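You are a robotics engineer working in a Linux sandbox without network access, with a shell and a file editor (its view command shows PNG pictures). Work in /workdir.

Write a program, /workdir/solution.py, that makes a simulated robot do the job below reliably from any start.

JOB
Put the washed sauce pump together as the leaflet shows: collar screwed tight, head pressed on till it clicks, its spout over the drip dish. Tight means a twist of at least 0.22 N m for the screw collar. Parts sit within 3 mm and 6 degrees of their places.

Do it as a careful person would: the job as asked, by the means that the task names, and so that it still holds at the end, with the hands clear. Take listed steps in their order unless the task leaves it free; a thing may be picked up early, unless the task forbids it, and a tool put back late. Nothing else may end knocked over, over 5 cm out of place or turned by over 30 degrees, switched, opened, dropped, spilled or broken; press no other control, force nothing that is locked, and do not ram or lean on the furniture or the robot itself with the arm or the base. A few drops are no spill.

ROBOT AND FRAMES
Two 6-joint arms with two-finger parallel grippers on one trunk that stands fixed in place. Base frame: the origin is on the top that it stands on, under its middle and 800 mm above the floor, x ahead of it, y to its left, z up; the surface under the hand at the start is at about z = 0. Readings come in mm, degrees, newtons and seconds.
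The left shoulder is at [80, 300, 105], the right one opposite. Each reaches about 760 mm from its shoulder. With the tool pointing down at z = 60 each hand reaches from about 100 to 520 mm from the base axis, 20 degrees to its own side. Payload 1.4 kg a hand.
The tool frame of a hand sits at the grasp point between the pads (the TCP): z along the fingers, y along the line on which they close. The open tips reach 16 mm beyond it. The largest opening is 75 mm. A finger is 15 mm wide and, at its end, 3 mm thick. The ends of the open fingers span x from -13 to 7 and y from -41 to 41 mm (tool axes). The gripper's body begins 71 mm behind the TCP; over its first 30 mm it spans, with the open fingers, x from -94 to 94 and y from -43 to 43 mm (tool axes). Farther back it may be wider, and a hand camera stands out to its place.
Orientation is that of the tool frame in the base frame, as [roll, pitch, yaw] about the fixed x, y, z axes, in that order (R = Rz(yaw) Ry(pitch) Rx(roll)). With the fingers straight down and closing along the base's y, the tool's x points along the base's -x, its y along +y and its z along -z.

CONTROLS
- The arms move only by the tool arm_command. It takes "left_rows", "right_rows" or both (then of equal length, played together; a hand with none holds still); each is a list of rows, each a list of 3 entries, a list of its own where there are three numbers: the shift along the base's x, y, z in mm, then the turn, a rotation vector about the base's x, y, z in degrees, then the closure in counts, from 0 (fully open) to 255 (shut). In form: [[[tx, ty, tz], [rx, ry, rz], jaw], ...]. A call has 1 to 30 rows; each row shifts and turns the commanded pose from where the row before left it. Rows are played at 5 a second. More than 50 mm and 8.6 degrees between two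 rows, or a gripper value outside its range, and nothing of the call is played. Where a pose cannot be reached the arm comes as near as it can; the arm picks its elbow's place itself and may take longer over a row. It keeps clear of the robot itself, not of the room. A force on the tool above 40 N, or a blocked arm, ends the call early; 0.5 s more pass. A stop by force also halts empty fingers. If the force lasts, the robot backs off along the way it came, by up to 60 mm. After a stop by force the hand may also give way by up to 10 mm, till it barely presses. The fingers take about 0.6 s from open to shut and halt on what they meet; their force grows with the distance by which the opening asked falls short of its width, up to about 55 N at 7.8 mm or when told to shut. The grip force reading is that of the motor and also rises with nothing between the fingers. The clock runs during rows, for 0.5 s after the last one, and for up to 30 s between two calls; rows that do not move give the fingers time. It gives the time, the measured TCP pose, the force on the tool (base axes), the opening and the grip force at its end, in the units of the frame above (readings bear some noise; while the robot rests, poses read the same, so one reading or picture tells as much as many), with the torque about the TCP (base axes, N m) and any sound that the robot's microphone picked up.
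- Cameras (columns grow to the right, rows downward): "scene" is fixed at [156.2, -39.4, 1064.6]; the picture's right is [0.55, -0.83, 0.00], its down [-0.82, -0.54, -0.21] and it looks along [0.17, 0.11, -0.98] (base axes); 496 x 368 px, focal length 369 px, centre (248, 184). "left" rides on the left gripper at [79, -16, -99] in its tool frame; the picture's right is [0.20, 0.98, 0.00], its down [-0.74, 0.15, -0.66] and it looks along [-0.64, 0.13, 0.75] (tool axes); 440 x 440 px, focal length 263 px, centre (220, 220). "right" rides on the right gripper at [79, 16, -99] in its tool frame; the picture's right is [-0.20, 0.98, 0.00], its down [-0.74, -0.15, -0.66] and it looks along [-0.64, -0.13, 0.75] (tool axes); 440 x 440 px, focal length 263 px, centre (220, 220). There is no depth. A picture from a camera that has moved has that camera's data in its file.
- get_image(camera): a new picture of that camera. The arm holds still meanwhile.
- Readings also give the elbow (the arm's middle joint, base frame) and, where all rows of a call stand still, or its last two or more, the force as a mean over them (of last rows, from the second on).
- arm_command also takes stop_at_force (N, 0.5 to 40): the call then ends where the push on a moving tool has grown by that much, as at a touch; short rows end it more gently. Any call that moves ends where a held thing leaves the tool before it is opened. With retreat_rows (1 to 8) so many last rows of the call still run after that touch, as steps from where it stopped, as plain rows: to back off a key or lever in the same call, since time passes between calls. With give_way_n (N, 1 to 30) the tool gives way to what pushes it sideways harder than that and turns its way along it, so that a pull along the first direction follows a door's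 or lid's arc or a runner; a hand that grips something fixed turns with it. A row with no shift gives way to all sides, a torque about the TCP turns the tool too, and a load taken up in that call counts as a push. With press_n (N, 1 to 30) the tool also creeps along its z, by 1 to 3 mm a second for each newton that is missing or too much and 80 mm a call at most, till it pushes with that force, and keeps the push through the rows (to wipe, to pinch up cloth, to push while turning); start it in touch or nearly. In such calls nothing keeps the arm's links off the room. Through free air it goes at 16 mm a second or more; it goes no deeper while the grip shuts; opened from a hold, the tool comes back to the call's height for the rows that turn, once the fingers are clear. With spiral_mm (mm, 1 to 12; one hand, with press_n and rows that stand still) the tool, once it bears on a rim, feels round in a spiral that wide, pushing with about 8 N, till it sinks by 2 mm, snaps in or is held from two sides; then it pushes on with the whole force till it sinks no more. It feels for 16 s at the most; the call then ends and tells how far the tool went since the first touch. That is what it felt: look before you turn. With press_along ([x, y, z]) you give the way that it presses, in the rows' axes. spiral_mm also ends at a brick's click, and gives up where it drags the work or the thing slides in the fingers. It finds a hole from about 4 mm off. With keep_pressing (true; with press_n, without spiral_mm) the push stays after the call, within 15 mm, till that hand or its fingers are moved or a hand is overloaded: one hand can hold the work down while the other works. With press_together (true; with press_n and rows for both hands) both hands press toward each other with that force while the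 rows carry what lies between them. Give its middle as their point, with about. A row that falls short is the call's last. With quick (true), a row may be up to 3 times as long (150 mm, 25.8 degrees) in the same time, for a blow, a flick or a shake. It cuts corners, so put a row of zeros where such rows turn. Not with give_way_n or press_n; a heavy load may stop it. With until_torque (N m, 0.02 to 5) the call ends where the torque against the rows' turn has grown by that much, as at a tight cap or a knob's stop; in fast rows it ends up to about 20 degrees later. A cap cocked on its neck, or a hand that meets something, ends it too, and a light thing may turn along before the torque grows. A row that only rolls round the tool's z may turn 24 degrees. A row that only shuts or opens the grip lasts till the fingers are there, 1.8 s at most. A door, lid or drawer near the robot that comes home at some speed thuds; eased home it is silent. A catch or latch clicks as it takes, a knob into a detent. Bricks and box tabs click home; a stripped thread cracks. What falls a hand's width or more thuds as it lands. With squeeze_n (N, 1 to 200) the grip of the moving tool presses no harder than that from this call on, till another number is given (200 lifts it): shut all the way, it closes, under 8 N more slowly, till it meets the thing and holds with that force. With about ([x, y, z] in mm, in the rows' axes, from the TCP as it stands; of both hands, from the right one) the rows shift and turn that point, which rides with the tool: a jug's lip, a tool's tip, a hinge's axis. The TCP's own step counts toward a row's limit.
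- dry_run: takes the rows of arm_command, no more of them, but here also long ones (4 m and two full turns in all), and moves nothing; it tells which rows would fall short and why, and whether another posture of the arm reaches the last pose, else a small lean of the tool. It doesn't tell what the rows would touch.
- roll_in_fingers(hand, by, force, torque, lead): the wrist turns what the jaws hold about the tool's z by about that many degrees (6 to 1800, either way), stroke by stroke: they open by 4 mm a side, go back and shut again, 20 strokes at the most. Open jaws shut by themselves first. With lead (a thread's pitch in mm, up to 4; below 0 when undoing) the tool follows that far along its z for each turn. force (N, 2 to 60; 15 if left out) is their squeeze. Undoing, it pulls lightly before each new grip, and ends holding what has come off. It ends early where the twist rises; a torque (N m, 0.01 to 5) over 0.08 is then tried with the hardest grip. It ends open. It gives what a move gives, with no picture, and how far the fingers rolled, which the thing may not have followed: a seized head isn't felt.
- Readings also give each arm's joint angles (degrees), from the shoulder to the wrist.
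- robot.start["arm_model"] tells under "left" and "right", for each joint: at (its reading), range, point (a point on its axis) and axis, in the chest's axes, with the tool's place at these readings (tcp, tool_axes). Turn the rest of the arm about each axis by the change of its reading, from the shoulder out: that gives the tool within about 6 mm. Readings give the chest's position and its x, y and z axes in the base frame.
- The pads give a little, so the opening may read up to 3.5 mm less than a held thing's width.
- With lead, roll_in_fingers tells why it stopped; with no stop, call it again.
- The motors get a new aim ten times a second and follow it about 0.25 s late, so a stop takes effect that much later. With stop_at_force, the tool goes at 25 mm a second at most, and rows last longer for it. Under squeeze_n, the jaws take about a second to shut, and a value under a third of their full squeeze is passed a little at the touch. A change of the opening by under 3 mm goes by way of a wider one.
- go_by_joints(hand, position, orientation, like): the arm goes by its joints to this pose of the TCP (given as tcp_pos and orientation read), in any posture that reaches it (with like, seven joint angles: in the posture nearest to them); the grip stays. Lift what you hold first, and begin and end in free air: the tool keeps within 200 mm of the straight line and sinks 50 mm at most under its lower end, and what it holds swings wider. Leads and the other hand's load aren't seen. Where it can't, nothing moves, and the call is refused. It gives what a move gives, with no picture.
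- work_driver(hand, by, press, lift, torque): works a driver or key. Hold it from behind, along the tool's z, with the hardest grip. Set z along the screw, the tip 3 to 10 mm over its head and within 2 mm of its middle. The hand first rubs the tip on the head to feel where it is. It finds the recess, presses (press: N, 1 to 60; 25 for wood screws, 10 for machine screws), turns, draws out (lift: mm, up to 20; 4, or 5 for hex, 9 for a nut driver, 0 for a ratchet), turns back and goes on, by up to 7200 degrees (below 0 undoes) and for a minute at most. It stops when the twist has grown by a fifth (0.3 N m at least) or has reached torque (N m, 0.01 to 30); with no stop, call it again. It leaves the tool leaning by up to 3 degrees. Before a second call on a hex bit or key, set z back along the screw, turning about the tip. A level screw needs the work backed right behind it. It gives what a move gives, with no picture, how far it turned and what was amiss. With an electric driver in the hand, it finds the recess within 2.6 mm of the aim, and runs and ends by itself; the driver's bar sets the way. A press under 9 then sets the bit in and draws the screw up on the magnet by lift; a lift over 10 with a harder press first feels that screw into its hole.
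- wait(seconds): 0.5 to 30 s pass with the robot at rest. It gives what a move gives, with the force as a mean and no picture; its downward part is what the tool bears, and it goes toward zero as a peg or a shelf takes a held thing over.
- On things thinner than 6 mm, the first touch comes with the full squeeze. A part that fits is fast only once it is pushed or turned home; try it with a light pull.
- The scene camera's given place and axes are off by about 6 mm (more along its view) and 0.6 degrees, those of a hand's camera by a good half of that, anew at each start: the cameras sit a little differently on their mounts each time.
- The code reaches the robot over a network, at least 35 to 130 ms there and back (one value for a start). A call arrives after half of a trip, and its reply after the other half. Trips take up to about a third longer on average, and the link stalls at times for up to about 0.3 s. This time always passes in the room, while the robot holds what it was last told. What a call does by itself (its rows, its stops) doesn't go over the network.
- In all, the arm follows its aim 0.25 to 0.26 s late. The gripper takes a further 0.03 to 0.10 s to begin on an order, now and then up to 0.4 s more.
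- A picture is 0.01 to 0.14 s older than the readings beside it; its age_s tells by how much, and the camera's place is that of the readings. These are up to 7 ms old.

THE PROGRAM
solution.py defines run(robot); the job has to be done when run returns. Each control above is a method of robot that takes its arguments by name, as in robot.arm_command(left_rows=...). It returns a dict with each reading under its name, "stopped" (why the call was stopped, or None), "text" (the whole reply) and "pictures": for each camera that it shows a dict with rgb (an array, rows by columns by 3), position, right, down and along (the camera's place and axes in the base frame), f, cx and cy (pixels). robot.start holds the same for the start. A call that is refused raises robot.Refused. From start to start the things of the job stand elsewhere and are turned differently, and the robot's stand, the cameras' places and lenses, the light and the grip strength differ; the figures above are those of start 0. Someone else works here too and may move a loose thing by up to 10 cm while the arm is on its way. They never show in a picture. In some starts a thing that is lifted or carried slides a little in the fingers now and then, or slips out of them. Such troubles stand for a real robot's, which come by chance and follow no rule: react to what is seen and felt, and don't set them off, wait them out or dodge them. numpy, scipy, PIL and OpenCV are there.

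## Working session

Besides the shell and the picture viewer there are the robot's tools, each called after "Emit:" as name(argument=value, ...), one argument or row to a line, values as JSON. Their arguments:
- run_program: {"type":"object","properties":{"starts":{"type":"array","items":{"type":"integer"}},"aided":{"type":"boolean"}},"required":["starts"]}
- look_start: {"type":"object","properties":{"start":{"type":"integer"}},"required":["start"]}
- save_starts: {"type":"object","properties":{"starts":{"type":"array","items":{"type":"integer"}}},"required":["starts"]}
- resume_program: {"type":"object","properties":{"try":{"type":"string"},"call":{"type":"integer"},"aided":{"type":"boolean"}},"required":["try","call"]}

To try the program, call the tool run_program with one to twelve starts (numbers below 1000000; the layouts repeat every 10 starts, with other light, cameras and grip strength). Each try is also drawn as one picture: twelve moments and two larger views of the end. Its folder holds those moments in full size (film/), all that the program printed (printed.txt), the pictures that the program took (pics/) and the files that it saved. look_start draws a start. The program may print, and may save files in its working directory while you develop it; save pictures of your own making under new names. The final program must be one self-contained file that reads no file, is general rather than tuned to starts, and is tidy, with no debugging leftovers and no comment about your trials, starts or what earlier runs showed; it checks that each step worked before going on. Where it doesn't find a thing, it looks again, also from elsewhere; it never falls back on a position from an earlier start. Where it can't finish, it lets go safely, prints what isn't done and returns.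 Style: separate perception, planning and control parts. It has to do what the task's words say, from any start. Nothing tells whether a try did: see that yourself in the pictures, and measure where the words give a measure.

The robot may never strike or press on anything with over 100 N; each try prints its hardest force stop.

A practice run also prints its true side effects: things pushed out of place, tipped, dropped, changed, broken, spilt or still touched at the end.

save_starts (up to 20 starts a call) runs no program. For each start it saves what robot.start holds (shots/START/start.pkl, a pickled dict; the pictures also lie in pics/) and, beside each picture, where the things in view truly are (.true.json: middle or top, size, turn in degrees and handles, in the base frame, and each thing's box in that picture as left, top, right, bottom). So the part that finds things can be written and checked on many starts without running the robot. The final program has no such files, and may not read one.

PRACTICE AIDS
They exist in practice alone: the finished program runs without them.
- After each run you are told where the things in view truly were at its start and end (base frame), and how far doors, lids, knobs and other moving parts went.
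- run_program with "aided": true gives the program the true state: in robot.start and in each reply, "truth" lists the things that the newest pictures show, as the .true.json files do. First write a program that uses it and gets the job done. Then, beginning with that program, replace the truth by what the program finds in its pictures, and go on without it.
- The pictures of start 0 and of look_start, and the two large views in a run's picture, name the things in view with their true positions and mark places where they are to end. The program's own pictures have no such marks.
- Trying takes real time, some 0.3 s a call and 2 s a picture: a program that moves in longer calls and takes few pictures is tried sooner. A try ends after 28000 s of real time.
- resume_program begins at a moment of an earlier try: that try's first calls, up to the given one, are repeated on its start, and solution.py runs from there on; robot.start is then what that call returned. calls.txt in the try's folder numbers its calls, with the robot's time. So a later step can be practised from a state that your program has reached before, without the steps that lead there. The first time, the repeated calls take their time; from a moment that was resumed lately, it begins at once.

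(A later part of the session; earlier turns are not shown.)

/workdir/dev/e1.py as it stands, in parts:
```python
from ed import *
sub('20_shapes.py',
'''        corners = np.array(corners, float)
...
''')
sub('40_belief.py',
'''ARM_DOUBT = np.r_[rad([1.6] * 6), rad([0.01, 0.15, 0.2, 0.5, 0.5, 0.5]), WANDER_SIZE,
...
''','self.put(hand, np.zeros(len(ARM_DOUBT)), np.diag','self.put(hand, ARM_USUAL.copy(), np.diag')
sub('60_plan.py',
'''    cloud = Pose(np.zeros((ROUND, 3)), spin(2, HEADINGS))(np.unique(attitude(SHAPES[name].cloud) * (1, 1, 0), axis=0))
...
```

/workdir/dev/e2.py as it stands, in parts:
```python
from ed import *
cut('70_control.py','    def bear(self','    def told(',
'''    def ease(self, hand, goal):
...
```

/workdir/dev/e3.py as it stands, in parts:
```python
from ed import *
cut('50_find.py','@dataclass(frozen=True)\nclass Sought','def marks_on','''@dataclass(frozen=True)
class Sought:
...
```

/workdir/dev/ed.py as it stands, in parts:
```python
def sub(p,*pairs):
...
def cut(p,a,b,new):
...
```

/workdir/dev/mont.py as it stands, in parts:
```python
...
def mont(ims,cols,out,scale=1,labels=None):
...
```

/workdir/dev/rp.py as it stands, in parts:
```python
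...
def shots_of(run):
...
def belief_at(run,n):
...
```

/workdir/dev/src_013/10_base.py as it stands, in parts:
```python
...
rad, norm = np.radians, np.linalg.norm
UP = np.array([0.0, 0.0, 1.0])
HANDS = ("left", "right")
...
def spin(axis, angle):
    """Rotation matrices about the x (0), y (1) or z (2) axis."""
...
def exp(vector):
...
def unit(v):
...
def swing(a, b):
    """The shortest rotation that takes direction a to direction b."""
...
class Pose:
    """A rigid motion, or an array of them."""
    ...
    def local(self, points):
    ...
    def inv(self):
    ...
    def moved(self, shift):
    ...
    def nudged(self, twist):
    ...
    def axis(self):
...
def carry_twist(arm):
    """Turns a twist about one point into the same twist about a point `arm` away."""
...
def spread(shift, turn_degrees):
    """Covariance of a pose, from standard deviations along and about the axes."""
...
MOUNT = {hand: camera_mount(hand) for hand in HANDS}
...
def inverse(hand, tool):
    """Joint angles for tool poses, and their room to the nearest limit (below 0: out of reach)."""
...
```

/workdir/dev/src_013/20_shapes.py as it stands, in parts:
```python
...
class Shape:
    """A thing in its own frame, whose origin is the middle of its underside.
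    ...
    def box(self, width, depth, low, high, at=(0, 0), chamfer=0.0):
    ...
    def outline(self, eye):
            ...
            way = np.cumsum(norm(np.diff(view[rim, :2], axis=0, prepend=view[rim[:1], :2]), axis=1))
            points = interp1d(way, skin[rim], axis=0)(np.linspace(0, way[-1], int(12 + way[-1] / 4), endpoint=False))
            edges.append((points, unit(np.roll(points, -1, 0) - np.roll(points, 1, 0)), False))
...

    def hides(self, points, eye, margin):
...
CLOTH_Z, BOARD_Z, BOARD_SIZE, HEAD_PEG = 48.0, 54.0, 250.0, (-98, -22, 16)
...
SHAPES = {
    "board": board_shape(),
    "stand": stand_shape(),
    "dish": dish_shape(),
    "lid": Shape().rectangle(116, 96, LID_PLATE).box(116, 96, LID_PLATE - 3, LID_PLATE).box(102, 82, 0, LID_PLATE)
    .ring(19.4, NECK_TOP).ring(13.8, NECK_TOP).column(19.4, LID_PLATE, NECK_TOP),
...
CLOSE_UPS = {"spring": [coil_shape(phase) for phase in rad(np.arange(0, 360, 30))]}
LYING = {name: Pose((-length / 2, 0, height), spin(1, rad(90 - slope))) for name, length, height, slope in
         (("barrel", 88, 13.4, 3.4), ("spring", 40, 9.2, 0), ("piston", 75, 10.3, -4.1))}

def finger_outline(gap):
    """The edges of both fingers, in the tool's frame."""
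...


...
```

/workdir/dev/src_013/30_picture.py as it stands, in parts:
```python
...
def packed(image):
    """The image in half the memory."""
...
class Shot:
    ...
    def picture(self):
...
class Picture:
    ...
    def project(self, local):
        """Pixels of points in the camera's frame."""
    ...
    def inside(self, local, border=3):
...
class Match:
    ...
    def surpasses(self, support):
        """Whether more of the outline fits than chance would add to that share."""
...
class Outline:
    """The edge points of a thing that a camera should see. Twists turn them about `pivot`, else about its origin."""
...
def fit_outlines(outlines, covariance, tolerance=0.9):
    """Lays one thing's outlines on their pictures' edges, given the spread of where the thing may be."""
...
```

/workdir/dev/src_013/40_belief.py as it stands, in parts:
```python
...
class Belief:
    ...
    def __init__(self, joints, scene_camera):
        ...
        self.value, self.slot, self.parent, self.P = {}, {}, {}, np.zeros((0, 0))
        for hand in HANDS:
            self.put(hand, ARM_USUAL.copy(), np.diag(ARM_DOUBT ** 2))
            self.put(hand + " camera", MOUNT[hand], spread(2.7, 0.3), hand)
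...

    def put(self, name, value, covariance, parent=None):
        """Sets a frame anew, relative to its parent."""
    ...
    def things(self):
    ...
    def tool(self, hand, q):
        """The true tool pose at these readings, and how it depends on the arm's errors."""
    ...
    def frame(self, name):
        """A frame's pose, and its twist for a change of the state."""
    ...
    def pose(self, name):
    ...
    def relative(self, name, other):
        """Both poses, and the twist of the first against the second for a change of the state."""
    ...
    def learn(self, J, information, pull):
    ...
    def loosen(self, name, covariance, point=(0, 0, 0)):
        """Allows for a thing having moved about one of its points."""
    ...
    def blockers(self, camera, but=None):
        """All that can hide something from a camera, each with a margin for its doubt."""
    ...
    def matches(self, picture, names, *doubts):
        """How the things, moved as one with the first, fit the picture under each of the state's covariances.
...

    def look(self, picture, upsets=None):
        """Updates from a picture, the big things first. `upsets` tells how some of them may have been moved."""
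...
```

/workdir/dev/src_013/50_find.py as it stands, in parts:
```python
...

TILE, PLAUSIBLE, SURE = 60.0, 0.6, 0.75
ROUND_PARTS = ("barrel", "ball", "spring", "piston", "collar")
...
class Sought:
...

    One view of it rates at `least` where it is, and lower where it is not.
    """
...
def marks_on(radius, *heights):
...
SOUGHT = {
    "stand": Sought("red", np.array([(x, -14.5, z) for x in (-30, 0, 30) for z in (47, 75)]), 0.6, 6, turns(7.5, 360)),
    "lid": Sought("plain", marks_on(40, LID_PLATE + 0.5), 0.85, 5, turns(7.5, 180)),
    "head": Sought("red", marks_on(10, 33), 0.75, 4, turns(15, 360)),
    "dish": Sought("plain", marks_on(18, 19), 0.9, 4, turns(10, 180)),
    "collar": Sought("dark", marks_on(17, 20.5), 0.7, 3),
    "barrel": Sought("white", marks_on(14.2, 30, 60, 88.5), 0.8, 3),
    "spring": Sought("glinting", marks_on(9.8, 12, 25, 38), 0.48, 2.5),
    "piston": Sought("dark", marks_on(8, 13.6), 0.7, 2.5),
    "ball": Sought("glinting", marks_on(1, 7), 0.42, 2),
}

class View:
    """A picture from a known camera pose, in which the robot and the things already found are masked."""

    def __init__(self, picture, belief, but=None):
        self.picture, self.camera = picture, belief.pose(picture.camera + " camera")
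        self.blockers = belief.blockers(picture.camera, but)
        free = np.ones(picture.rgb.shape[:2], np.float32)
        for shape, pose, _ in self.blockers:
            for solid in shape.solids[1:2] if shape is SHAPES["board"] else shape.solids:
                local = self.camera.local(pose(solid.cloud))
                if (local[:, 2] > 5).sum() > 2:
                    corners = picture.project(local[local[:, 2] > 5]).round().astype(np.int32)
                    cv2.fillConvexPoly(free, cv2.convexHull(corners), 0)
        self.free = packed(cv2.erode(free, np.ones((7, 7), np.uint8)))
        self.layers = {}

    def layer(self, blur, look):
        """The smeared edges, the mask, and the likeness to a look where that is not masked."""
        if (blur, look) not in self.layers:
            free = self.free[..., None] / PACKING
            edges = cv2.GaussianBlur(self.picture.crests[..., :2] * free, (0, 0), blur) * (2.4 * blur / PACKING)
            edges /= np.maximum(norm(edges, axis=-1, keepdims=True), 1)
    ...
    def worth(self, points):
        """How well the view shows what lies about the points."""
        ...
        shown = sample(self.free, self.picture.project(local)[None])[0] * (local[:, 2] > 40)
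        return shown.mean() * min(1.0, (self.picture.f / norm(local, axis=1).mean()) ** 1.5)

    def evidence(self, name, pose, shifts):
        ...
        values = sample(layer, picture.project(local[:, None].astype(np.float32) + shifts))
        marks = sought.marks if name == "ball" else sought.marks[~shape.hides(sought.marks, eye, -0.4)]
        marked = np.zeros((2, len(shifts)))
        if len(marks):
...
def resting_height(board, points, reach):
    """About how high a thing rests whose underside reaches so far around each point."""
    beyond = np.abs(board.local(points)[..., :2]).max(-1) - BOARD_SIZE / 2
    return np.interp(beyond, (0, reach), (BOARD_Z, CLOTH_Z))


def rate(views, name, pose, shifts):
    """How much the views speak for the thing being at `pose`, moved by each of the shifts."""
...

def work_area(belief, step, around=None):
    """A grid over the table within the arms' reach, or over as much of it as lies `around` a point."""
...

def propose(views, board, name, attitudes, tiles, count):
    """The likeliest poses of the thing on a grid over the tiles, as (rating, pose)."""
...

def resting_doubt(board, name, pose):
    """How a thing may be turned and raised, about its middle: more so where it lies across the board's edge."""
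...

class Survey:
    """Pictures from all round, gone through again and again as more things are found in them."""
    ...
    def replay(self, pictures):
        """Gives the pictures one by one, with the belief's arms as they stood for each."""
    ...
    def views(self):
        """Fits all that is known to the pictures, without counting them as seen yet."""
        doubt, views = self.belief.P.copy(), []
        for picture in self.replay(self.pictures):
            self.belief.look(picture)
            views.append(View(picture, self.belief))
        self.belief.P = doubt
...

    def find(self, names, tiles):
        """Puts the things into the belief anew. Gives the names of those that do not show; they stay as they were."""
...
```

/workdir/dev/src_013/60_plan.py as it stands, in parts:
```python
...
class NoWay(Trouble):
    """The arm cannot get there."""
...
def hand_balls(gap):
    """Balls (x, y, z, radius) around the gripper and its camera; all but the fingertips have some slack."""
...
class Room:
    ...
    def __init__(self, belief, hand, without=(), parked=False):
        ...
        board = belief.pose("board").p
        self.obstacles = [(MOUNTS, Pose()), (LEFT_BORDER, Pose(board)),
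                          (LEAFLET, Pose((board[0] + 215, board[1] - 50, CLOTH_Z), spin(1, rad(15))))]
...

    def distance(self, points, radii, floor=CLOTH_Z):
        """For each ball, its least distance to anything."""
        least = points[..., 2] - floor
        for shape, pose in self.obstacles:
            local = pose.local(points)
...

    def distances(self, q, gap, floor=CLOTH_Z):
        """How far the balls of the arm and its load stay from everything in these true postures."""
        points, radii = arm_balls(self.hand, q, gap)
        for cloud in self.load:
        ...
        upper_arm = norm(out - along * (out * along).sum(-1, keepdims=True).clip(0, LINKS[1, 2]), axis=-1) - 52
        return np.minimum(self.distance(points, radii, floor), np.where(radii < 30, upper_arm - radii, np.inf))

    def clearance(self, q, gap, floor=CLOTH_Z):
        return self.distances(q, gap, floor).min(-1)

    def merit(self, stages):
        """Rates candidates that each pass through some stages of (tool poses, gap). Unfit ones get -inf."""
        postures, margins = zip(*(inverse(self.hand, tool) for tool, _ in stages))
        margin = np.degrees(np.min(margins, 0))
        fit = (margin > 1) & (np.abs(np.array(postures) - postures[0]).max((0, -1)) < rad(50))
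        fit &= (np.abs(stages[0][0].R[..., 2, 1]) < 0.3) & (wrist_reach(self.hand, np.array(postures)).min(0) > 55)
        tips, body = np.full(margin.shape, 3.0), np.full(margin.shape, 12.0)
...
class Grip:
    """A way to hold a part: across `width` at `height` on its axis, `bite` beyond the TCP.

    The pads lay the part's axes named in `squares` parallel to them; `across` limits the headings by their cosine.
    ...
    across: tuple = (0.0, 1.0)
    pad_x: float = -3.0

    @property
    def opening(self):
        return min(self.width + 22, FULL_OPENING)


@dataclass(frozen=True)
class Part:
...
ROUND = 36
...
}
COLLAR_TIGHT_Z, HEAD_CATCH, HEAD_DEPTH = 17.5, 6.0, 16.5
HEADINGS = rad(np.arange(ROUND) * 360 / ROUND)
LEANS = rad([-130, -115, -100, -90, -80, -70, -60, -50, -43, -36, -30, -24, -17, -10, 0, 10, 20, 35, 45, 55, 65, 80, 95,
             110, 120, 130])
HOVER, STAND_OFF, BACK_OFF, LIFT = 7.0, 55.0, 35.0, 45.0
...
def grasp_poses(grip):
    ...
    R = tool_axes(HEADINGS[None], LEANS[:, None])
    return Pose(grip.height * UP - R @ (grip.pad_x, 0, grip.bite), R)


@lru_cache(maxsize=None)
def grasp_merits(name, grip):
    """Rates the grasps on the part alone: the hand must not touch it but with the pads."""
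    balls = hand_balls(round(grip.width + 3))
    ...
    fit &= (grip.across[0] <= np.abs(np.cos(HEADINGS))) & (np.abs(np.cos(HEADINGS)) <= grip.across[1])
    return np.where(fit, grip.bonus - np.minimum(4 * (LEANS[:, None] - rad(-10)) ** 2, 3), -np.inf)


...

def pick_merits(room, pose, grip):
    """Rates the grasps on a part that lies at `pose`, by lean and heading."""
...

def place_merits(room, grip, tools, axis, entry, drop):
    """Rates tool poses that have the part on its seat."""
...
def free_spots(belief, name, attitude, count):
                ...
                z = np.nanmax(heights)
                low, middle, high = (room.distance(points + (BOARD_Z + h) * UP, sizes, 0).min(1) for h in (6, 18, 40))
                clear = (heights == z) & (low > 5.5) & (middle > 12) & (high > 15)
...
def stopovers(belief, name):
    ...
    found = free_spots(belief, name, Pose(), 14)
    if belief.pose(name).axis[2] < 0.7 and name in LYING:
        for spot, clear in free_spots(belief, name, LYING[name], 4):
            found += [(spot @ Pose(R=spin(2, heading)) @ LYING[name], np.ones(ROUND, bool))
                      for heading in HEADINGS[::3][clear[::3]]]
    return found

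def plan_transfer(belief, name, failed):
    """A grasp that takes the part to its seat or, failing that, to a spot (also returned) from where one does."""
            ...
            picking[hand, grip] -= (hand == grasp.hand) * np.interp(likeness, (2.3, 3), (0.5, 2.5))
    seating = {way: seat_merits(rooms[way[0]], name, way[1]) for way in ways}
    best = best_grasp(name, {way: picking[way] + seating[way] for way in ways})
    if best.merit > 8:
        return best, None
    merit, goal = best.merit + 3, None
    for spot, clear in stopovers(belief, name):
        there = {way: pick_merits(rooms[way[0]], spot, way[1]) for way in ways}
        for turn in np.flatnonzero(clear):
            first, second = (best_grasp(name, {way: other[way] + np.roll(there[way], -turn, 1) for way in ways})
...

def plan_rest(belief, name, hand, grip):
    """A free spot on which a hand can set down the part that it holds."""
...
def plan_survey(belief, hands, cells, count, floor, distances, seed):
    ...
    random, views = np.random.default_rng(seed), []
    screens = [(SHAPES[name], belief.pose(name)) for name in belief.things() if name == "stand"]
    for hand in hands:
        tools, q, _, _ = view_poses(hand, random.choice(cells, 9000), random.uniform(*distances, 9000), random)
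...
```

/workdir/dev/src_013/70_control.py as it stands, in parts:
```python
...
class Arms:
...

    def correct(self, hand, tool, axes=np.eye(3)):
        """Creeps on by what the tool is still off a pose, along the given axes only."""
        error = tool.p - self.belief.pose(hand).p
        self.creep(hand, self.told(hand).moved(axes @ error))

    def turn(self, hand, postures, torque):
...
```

```bash
cd /workdir/dev
cat > ed_edge.py <<'E'
from rp import *
from mont import mont
O=[]
for run in ('013_start40','013_start41','013_start43','013_start44','013_start45','013_start47'):
    S=shots_of(run);n0=min(int(f.split('/')[-1][:3]) for f in glob.glob(f'/workdir/runs/{run}/ov/*.pkl'));B=belief_at(run,n0);b=B.pose('board').p;best=[]
    for s in S:
        if s.n>=n0 or s.camera=='scene': continue
        B.joints=s.joints;cam=B.pose(s.camera+' camera');pic=s.picture()
        pts=np.array([(b[0]-135,y,48) for y in np.arange(-300,400,20)]);loc=cam.local(pts);px=pic.project(loc)
        best.append(((pic.inside(loc)&(px[:,1]<230)).sum()*(2 if cam.p[0]<b[0]-135 else 1),s.n,s,cam,pic))
    _,_,s,cam,pic=max(best,key=lambda e:e[:2]);im=cv2.resize(s.data['rgb'][...,::-1],None,fx=2,fy=2,interpolation=cv2.INTER_CUBIC)
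    for d,z,c in ((125,48,(0,0,255)),(135,48,(0,255,0)),(145,48,(255,0,255)),(140,0,(0,255,255))):
        loc=cam.local(np.array([(b[0]-d,y,z) for y in np.arange(-400,500,8)]))
        for p in pic.project(loc[pic.inside(loc)]): cv2.circle(im,tuple((2*p+.5).round().astype(int).tolist()),1,c,-1)
    O.append(im[:600,100:780]);print(run,fmt(b),fmt(cam.p))
mont(O,3,'v/a.png',.85)
E
python ed_edge.py
```

```text
013_start40 (384.4 143.4 48.1) (228.7 357.8 291.0)
013_start41 (279.5 195.7 48.7) (18.9 210.2 248.9)
013_start43 (344.9 154.0 48.2) (88.5 195.7 277.0)
013_start44 (378.5 146.1 48.1) (161.3 61.5 308.2)
013_start45 (343.9 88.8 48.5) (187.5 301.6 294.5)
013_start47 (339.0 88.9 47.9) (126.1 -13.9 290.6)
```

View /workdir/dev/v/a.png

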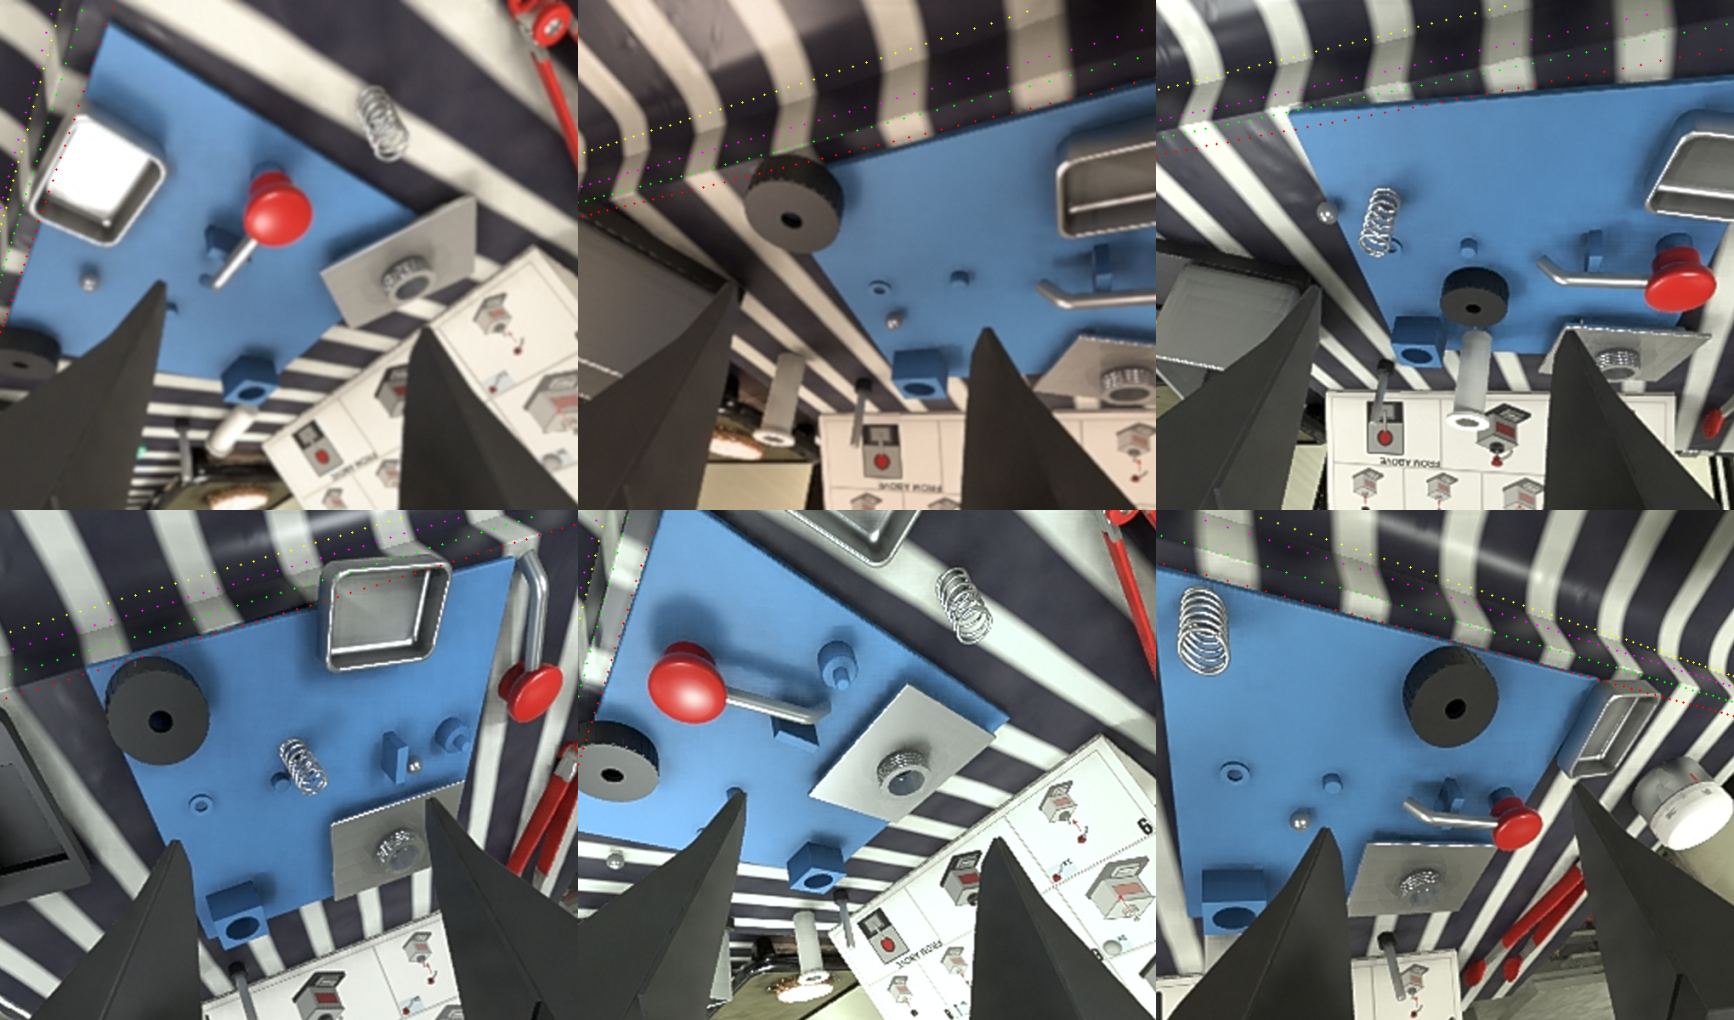

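```bash
cd /workdir/dev; cat > e4.py <<'E'
from ed import *
# ---------------- shapes
cut('20_shapes.py','LYING = {','def finger_outline','''RISER_EDGE = -134.0
RISER = Shape().box(700, 1600, -CLOTH_Z, 0, (RISER_EDGE - 6 + 350, 0))


def resting_on(name, *downs):
    """Poses of a part on the ground with one of these directions of its own down, and its middle over the origin."""
    turns = [swing(unit(np.array(down, float)), -UP) for down in downs]
    return [Pose(-np.r_[(R @ SHAPES[name].middle)[:2], (SHAPES[name].cloud @ R[2]).min()], R) for R in turns]


FALLEN = {name: resting_on(name, *downs) for name, downs in {
    "dish": [(0, 0.001, 1)], "barrel": [(1, 0, -0.06)], "spring": [(1, 0, 0)], "piston": [(1, 0, 0.07)],
    "collar": [(0, 0.001, 1), (1, 0, 0)],
    "head": [(0, -0.16, 1), (1, -0.11, -0.25), (-1, -0.11, -0.25), (1, -0.26, 0.28), (-1, -0.26, 0.28)]}.items()}


''')
sub('20_shapes.py','np.linspace(0, way[-1], int(12 + way[-1] / 4), endpoint=False)','np.linspace(0, way[-1], int(12 + way[-1] / 3), endpoint=False)')
# ---------------- belief
sub('40_belief.py',
'''        for hand in HANDS:
            found.append((gripper_shape''','''        found.append((RISER, Pose(self.pose("board").p), -4.0))
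        for hand in HANDS:
            found.append((gripper_shape''',
'''    def look(self, picture, upsets=None):''','''    def see_stem(self, picture):
        """Updates from the two sides of the seated piston's stem, faint as they are."""
        for match in self.matches(picture, ["piston"], self.P):
            if match.surpasses(0.38):
                self.learn(self.relative("piston", picture.camera + " camera")[2], match.information, match.pull)

    def look(self, picture, upsets=None):''')
# ---------------- find
sub('50_find.py','TILE, PLAUSIBLE, SURE = 60.0, 0.6, 0.75','TILE = 60.0',
'One view of it rates at `least` where it is, and lower where it is not.','It rates at `least` where it is, and lower where it is not.',
'for z in (47, 75)]), 0.6, 6','for z in (47, 75)]), 0.55, 6',
'marks_on(10, 33), 0.75','marks_on(10, 27), 0.75','marks_on(18, 19), 0.9','marks_on(18, 12), 0.9',
'marks_on(17, 20.5), 0.7','marks_on(17, 12), 0.7','88.5), 0.8, 3','88.5), 0.75, 3','38), 0.48','38), 0.55','13.6), 0.7','13.6), 0.65',
'marks_on(1, 7), 0.42','marks_on(1, 7), 0.52',
'''        marks = sought.marks if name == "ball" else sought.marks[~shape.hides(sought.marks, eye, -0.4)]
''','''        marks = sought.marks[(shape.distance(sought.marks) < -2) | ~shape.hides(sought.marks, eye, -0.4)]
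''')
cut('50_find.py','class View:','    def layer(','''class View:
    """A picture from a known camera pose, in which the robot and the things already found are masked.

    If it is to show one of those things, only what lies before that is masked.
    """

    def __init__(self, picture, belief, of=None):
        self.picture, self.camera = picture, belief.pose(picture.camera + " camera")
        self.blockers, self.riser = belief.blockers(picture.camera, of), Pose(belief.pose("board").p)
        far = norm(belief.pose(of)(SHAPES[of].middle) - self.camera.p) + 15 if of else np.inf
        free = np.ones(picture.rgb.shape[:2], np.float32)
        for shape, pose, _ in self.blockers:
            for solid in shape.solids[1:None if of else 2] if shape in (SHAPES["board"], RISER) else shape.solids:
                local = self.camera.local(pose(solid.cloud))
                if (local[:, 2] > 5).sum() > 2 and norm(local, axis=1).min() < far:
                    corners = picture.project(local[local[:, 2] > 5]).round().astype(np.int32)
                    cv2.fillConvexPoly(free, cv2.convexHull(corners), 0)
        self.free = packed(cv2.erode(free, np.ones((7, 7), np.uint8)))
        self.layers = {}

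''')
sub('50_find.py','''        return shown.mean() * min(''','''        shown *= ~RISER.hides(self.riser.local(points), self.riser.local(self.camera.p), -4)
        return shown.mean() * min(''',
'''    return np.interp(beyond, (0, reach), (BOARD_Z, CLOTH_Z))
''','''    return np.interp(beyond, (0, reach), (BOARD_Z, CLOTH_Z)) * (points[..., 0] > board.p[0] + RISER_EDGE - 5)
''')
cut('50_find.py','def work_area','def propose','''def work_area(belief, step, around=None, front=-260):
    """A grid over the table within the arms' reach, or over as much of it as lies `around` a point."""
    board = belief.pose("board")
    x, y = np.meshgrid(np.arange(front + step / 2, 220, step), np.arange(-340 + step / 2, 255, step))
    points = board.p + np.c_[x.ravel(), y.ravel(), np.zeros(x.size)]
    points[:, 2] = resting_height(board, points, 1) + 6
    points = points[points[:, 0] + step / 2 > 80]
    if around is None:
        return points
    distances = norm((points - around)[:, :2], axis=1)
    return points[distances < distances.min() + 115 + step / 2]


''')
cut('50_find.py','def resting_doubt','class Survey','''def resting_doubt(board, name, pose, leaning):
    """How a thing may be turned and raised, about its middle: more so where it lies across the board's edge."""
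    beyond = np.abs(board.local(pose(SHAPES[name].cloud))[:, :2]).max(-1) - BOARD_SIZE / 2
    height, tilt = (2.5, 5) if leaning or beyond.min() < 1 and beyond.max() > -1 else (0.5, 0.6)
    if name in ("stand", "head") or pose.p[2] < CLOTH_Z - 10:
        height, tilt = max(height, 1.5), max(tilt, 2.5)
    doubt = spread((3, 3, height), (tilt, tilt, 5))
    if name in ROUND_PARTS:
        across = np.eye(6)
        across[3:, 3:] -= np.outer(pose.axis, pose.axis)
        doubt = across @ doubt @ across.T
    return doubt


@dataclass
class Find:
    rating: float = 0.0
    pose: Pose = None
    leaning: bool = False


def refine(views, board, name, pose, leaning=False):
    """Lays the thing on the edges of all views at once. Unusual attitudes are rated a little lower."""
    shape = SHAPES[name]
    if name == "head" and norm((pose.p - board(HEAD_PEG))[:2]) < 9 and pose.axis[2] > 0.9 and not leaning:
        pose = Pose(board(HEAD_PEG), pose.R)
    best = sorted(views, key=lambda view: -view.worth(pose(shape.cloud)))[:8]
    for share in (1, 0.3):
        outlines = [Outline(view.picture, view.camera, shape, pose, view.blockers) for view in best]
        outlines = [outline for outline in outlines if len(outline) > 8]
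        if outlines:
            A = carry_twist(-pose.R @ shape.middle)
            doubt = share * A @ resting_doubt(board, name, pose, leaning) @ A.T
            pose = pose.nudged(fit_outlines(outlines, doubt, 1.3).twist)
    rating = rate(views, name, pose, np.zeros((1, 3)))[0]
    return Find(rating - 0.04 * leaning - 0.02 * (pose.axis[2] < 0.7), pose, leaning)


def lean(views, name, pose):
    """Tries ever smaller tilts and shifts, as for a thing that rests on something else."""
    random, middle, best = np.random.default_rng(0), Pose(SHAPES[name].middle), (-np.inf, pose)
    for size in (1, 0.6, 0.35, 0.2):
        centre = best[1] @ middle
        shifts = np.vstack([0 * UP, size * random.normal(4 * UP * (size == 1), 7, (250, 3))])
        for turn in np.vstack([0 * UP, random.normal(0, rad(14) * size, (40, 3))]):
            turned = Pose(centre.p, exp(turn) @ centre.R) @ middle.inv()
            ratings = rate(views, name, turned, shifts)
            best = max(best, (ratings.max(), turned.moved(shifts[ratings.argmax()])), key=lambda entry: entry[0])
    return best[1]


def locate(views, board, name, tiles, dropped):
    """How the thing lies best on these tiles: upright if the views clearly show that, else in any attitude."""
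    def candidates(attitude, angles, count):
        attitudes = [Pose(R=spin(2, angle)) @ attitude for angle in angles]
        return [refine(views, board, name, pose) for _, pose in propose(views, board, name, attitudes, tiles, count)]

    found = candidates(Pose(), SOUGHT[name].turns, 4)
    if name not in ("stand", "ball") and (dropped or max(find.rating for find in found) < SOUGHT[name].least + 0.17):
        for attitude in FALLEN.get(name, []):
            found += candidates(attitude, SOUGHT[name].turns if attitude.axis[2] < -0.9 else turns(12, 360), 3)
        found.sort(key=lambda find: -find.rating)
        found += [refine(views, board, name, lean(views, name, find.pose), True) for find in found[:4]]
    return max(found, key=lambda find: find.rating)


''')
cut('50_find.py','    def find(self','        for picture in self.replay(self.pictures):\n            belief.look(picture)\n        belief.value','''    def find(self, names, tiles, dropped=False):
        """Puts the things into the belief anew. Gives the names of those that do not show; they stay as they were."""
        belief, missing = self.belief, []
        former = {name: belief.value.pop(name) for name in names if name in belief.value}
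        for name in names:
            find = locate(self.views(), belief.pose("board"), name, tiles, dropped)
            if find.rating < SOUGHT[name].least:
                missing.append(name)
                continue
            belief.put(name, find.pose, np.zeros((6, 6)))
            doubt = resting_doubt(belief.pose("board"), name, find.pose, find.leaning)
            belief.loosen(name, 0.15 * doubt, SHAPES[name].middle)
''')
# ---------------- plan
sub('60_plan.py',
'self.obstacles = [(MOUNTS, Pose()), (LEFT_BORDER, Pose(board)),','self.obstacles = [(MOUNTS, Pose()), (RISER, Pose(board)), (LEFT_BORDER, Pose(board)),',
'''    def distance(self, points, radii, floor=CLOTH_Z):
        """For each ball, its least distance to anything."""
        least = points[..., 2] - floor
''','''    def distance(self, points, radii):
        """For each ball, its least distance to anything."""
        least = points[..., 2].copy()
''',
'''    def distances(self, q, gap, floor=CLOTH_Z):
        """How far the balls of the arm and its load stay from everything in these true postures."""
''','''    def distances(self, q, gap, floor=-np.inf):
        """How far the balls of the arm and its load stay from everything in these true postures, and above a floor."""
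''',
'''        return np.minimum(self.distance(points, radii, floor), np.where(radii < 30, upper_arm - radii, np.inf))

    def clearance(self, q, gap, floor=CLOTH_Z):''','''        apart = np.minimum(self.distance(points, radii), np.where(radii < 30, upper_arm - radii, np.inf))
        return np.concatenate([apart, points[..., 2] - radii - floor], -1)

    def clearance(self, q, gap, floor):''',
'''    def merit(self, stages):
        """Rates candidates that each pass through some stages of (tool poses, gap). Unfit ones get -inf."""
''','''    def merit(self, stages, slant=0.3):
        """Rates candidates that each pass through some stages of (tool poses, gap). Unfit ones get -inf.

        The line on which the fingers close may slant by so much.
        """
''','np.abs(stages[0][0].R[..., 2, 1]) < 0.3)','np.abs(stages[0][0].R[..., 2, 1]) <= slant)',
'''    """A way to hold a part: across `width` at `height` on its axis, `bite` beyond the TCP.
''','''    """A way to hold a part: across `width` at `height` on the z axis of a frame in it, `bite` beyond the TCP.
''',
'''    pad_x: float = -3.0

''','''    pad_x: float = -3.0
    frame: Pose = Pose()

    @property
    def point(self):
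        return self.frame(self.height * UP)

''',
'''COLLAR_TIGHT_Z, HEAD_CATCH''','''PASSING_GRIPS = {"dish": (Grip(68.7, 9, 7, 0, (1, 2), (0, 0.01)), Grip(48.5, 9, 7, 1, (0, 2), (0.999, 1))),
                 "collar": (Grip(52.3, 8, 6),),
                 "head": tuple(Grip(9.7, 44, bite, 13 - bite, (1,), frame=Pose(21 * UP, spin(0, np.pi / 2)))
                               for bite in (12, 13))}
COLLAR_TIGHT_Z, HEAD_CATCH''',
'''LEANS = rad([-130, -115, -100, -90, -80, -70, -60, -50, -43, -36, -30, -24, -17, -10, 0, 10, 20, 35, 45, 55, 65, 80, 95,
             110, 120, 130])''','''LEANS = rad([-165, -150, -130, -115, -100, -90, -80, -70, -60, -50, -43, -36, -30, -24, -17, -10, 0, 10, 20, 35, 45, 55,
             65, 80, 95, 110, 120, 130, 150, 165, 180])''',
'    return Pose(grip.height * UP - R @ (grip.pad_x, 0, grip.bite), R)\n\n\n@lru','    return grip.frame @ Pose(grip.height * UP - R @ (grip.pad_x, 0, grip.bite), R)\n\n\n@lru',
'''    return np.where(fit, grip.bonus - np.minimum(4 * (LEANS[:, None] - rad(-10)) ** 2, 3), -np.inf)
''','''    merits = np.where(fit, grip.bonus - np.minimum(4 * (LEANS[:, None] - rad(-10)) ** 2, 3), -np.inf)
    if name == "head" and grip in PARTS[name].grips:
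        eyes = grasp_poses(grip)(MOUNT["left"].p * (1, 0, 1))
        merits -= 3 * (np.abs(np.arctan2(eyes[..., 0], -eyes[..., 1])) < rad(27))
    return merits
''','"""Rates the grasps on the part alone: the hand must not touch it but with the pads."""',
'"""Rates the grasps on the part alone: only the pads may touch it, and the spout should not block the view."""')
cut('60_plan.py','def pick_merits','def place_merits','''def sunk(point):
    """How much lower than on the cloth a part lies that is gripped at this point."""
    return max(CLOTH_Z + 5 - point[2], 0)


def pick_merits(room, pose, grip):
    """Rates the grasps on a part that lies at `pose`, by lean and heading."""
    tools, lower = pose @ grasp_poses(grip), sunk(pose(grip.point))
    stages = [(backed(tools, d), grip.opening) for d in (0, 15, 35, STAND_OFF + lower)]
    stages += [(tools.moved(h * UP), grip.width) for h in (LIFT / 2, LIFT + lower)]
    return room.merit(stages) - 30 * tools.R[..., 2, 1] ** 2


''')
sub('60_plan.py','(BOARD_Z + h) * UP, sizes, 0).min(1)','(BOARD_Z + h) * UP, sizes).min(1)',
'''    if belief.pose(name).axis[2] < 0.7 and name in LYING:
        for spot, clear in free_spots(belief, name, LYING[name], 4):
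            found += [(spot @ Pose(R=spin(2, heading)) @ LYING[name], np.ones(ROUND, bool))
''','''    if belief.pose(name).axis[2] < 0.7 and name in ("barrel", "spring", "piston"):
        for spot, clear in free_spots(belief, name, FALLEN[name][0], 4):
            found += [(spot @ Pose(R=spin(2, heading)) @ FALLEN[name][0], np.ones(ROUND, bool))
''')
cut('60_plan.py','def plan_transfer','    seating = {way','''def fresh_pick_merits(rooms, name, grips, failed):
    """Rates the grasps on a loose part by (hand, grip), lower where they are like ones that failed."""
    picking = {(hand, grip): pick_merits(room, room.belief.pose(name), grip)
               for hand, room in rooms.items() for grip in grips}
    for grasp in failed:
        shun(picking, grasp, (0.5, 2.5))
    return picking


def shun(merits, grasp, penalties):
    """Lowers the ratings of a hand's grasps: by the first penalty if unlike the given one, up to the second."""
    for hand, grip in merits:
        likeness = (grasp_poses(grip).R * grasp.tool.R).sum((-1, -2))
        merits[hand, grip] -= (hand == grasp.hand) * np.interp(likeness, (2.3, 3), penalties)


def plan_transfer(belief, name, failed):
    """A grasp that takes the part to its seat, or to the other hand, or to a spot (also returned) on the way."""
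    rooms = {hand: Room(belief, hand, [name], parked=True) for hand in HANDS}
    picking = fresh_pick_merits(rooms, name, PARTS[name].grips, failed)
    ways = list(picking)
''')
sub('60_plan.py','''        return best, None
    merit, goal''','''        return best, None
    if belief.pose(name).axis[2] < 0.7 and name in PASSING_GRIPS:
        with suppress(NoWay):
            return plan_passing(belief, name, fresh_pick_merits(rooms, name, PASSING_GRIPS[name], failed)), None
    merit, goal''',
'''def plan_rest(''','''def hands_apart(tools, gap, other_tool, other_gap):
    """For each tool pose, how far that hand stays from another one."""
    balls, others = hand_balls(round(gap)), hand_balls(round(other_gap))
    centres = tools(balls[:, :3])
    apart = (cdist(centres.reshape(-1, 3), other_tool(others[:, :3])) - others[:, 3]).min(1)
    return (apart.reshape(centres.shape[:-1]) - balls[:, 3]).min(-1)


def plan_meeting(belief, name, held):
    """A pose in the air where the other hand can take over a part that is held by this grasp, and how it does."""
    taker, random = other_hand(held.hand), np.random.default_rng(0)
    rooms = {hand: Room(belief, hand, [name], parked=True) for hand in HANDS}
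    places = Pose(random.uniform((240, -130, 150), (420, 170, 280), (12000, 3)),
                  Rotation.from_quat(random.standard_normal((12000, 4))).as_matrix())
    leaving = [(backed(held.tool, d), held.grip.width + 24) for d in (0, 15, BACK_OFF)]
    giving = rooms[held.hand].merit([(places @ tool, gap) for tool, gap in leaving], 1) - places.p[:, 2] / 80
    places, giving = places[giving > 3], giving[giving > 3]
    taking = {}
    for grip in PARTS[name].grips:
        tools = grasp_poses(grip)
        apart = np.min([hands_apart(backed(tools, d), grip.opening, held.tool, held.grip.width) for d in (0, 20, 45)] +
                       [hands_apart(tools, grip.width, *stage) for stage in leaving], 0)
        onward = np.maximum(seat_merits(rooms[taker], name, grip), np.where(np.abs(LEANS) < rad(37), -4, -20)[:, None])
        taking[taker, grip] = np.where(apart > 3, onward + np.interp(apart, (3, 20), (0, 5)), -np.inf)
    own, sizes = arm_balls(held.hand, inverse(held.hand, places @ held.tool)[0], held.grip.width)
    best = (-np.inf,)
    for _ in range(25 if len(giving) else 0):
        grasp = best_grasp(name, taking)
        shun(taking, grasp, (0, 1.5))
        tools = places @ grasp.tool
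        merits = rooms[taker].merit([(backed(tools, d), grasp.grip.opening) for d in (0, STAND_OFF)], 1)
        other, radii = arm_balls(taker, inverse(taker, tools)[0], grasp.grip.opening)
        links = norm(own[:, sizes > 40, None] - other[:, None, radii > 40], axis=-1).min((1, 2))
        merits += giving + grasp.merit + np.interp(links, (110, 170), (-20, 0))
        best = max(best, (merits.max(), places[merits.argmax()], grasp), key=lambda entry: entry[0])
    if best[0] < 0:
        raise NoWay(f"the hands cannot pass the {name} between them")
    return best[1:]


def plan_passing(belief, name, picking):
    """A grasp on an overturned part from which the other hand can take it over the right way up."""
    for _ in range(8):
        grasp = best_grasp(name, picking)
        shun(picking, grasp, (0.5, 4))
        if np.isfinite(grasp.merit):
            with suppress(NoWay):
                plan_meeting(belief, name, grasp)
                return grasp
    raise NoWay(f"the {name} cannot be turned over")


def plan_rest(''',
'''    screens = [(SHAPES[name], belief.pose(name)) for name in belief.things() if name == "stand"]
''','''    screens = [(shape, at) for shape, at, _ in belief.blockers("scene") if shape in (SHAPES["stand"], RISER)]
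''')
# ---------------- control
sub('70_control.py','''    def correct(self, hand, tool, axes=np.eye(3)):
        """Creeps on by what the tool is still off a pose, along the given axes only."""
        error = tool.p - self.belief.pose(hand).p
        self.creep(hand, self.told(hand).moved(axes @ error))
''','''    def correct(self, hand, tool):
        """Creeps on by most of what the tool is still off a pose; the rest of that is chance."""
        self.creep(hand, self.told(hand).moved(0.65 * (tool.p - self.belief.pose(hand).p)))
''')
E
python e4.py; grep -n "LYING\|PLAUSIBLE\|SURE\|clearance(\|\.correct(" src/*.py *.py | grep -v "^e[0-9]" | cut -c1-140
```

```text
src/60_plan.py:78:    def clearance(self, q, gap, floor):
src/60_plan.py:502:        for i in batch[room.clearance(q[batch], FULL_OPENING, TRAVEL_Z) > 22]:
src/60_plan.py:516:        for i in np.flatnonzero(Room(belief, hand, parked=True).clearance(q[:900], FULL_OPENING, floor) > 25):
src/80_job.py:184:            arms.correct(hand, tool)
src/80_job.py:252:                self.arms.correct(hold.hand, hold.tool_at(height).moved(-axis), np.eye(3) - 0.7 * np.outer(axis, axis))
```

```bash
cd /workdir; wc -l dev/src/*
```

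```text
   207 dev/src/10_base.py
   269 dev/src/20_shapes.py
   214 dev/src/30_picture.py
   236 dev/src/40_belief.py
   289 dev/src/50_find.py
   531 dev/src/60_plan.py
   175 dev/src/70_control.py
   527 dev/src/80_job.py
  2448 total
```

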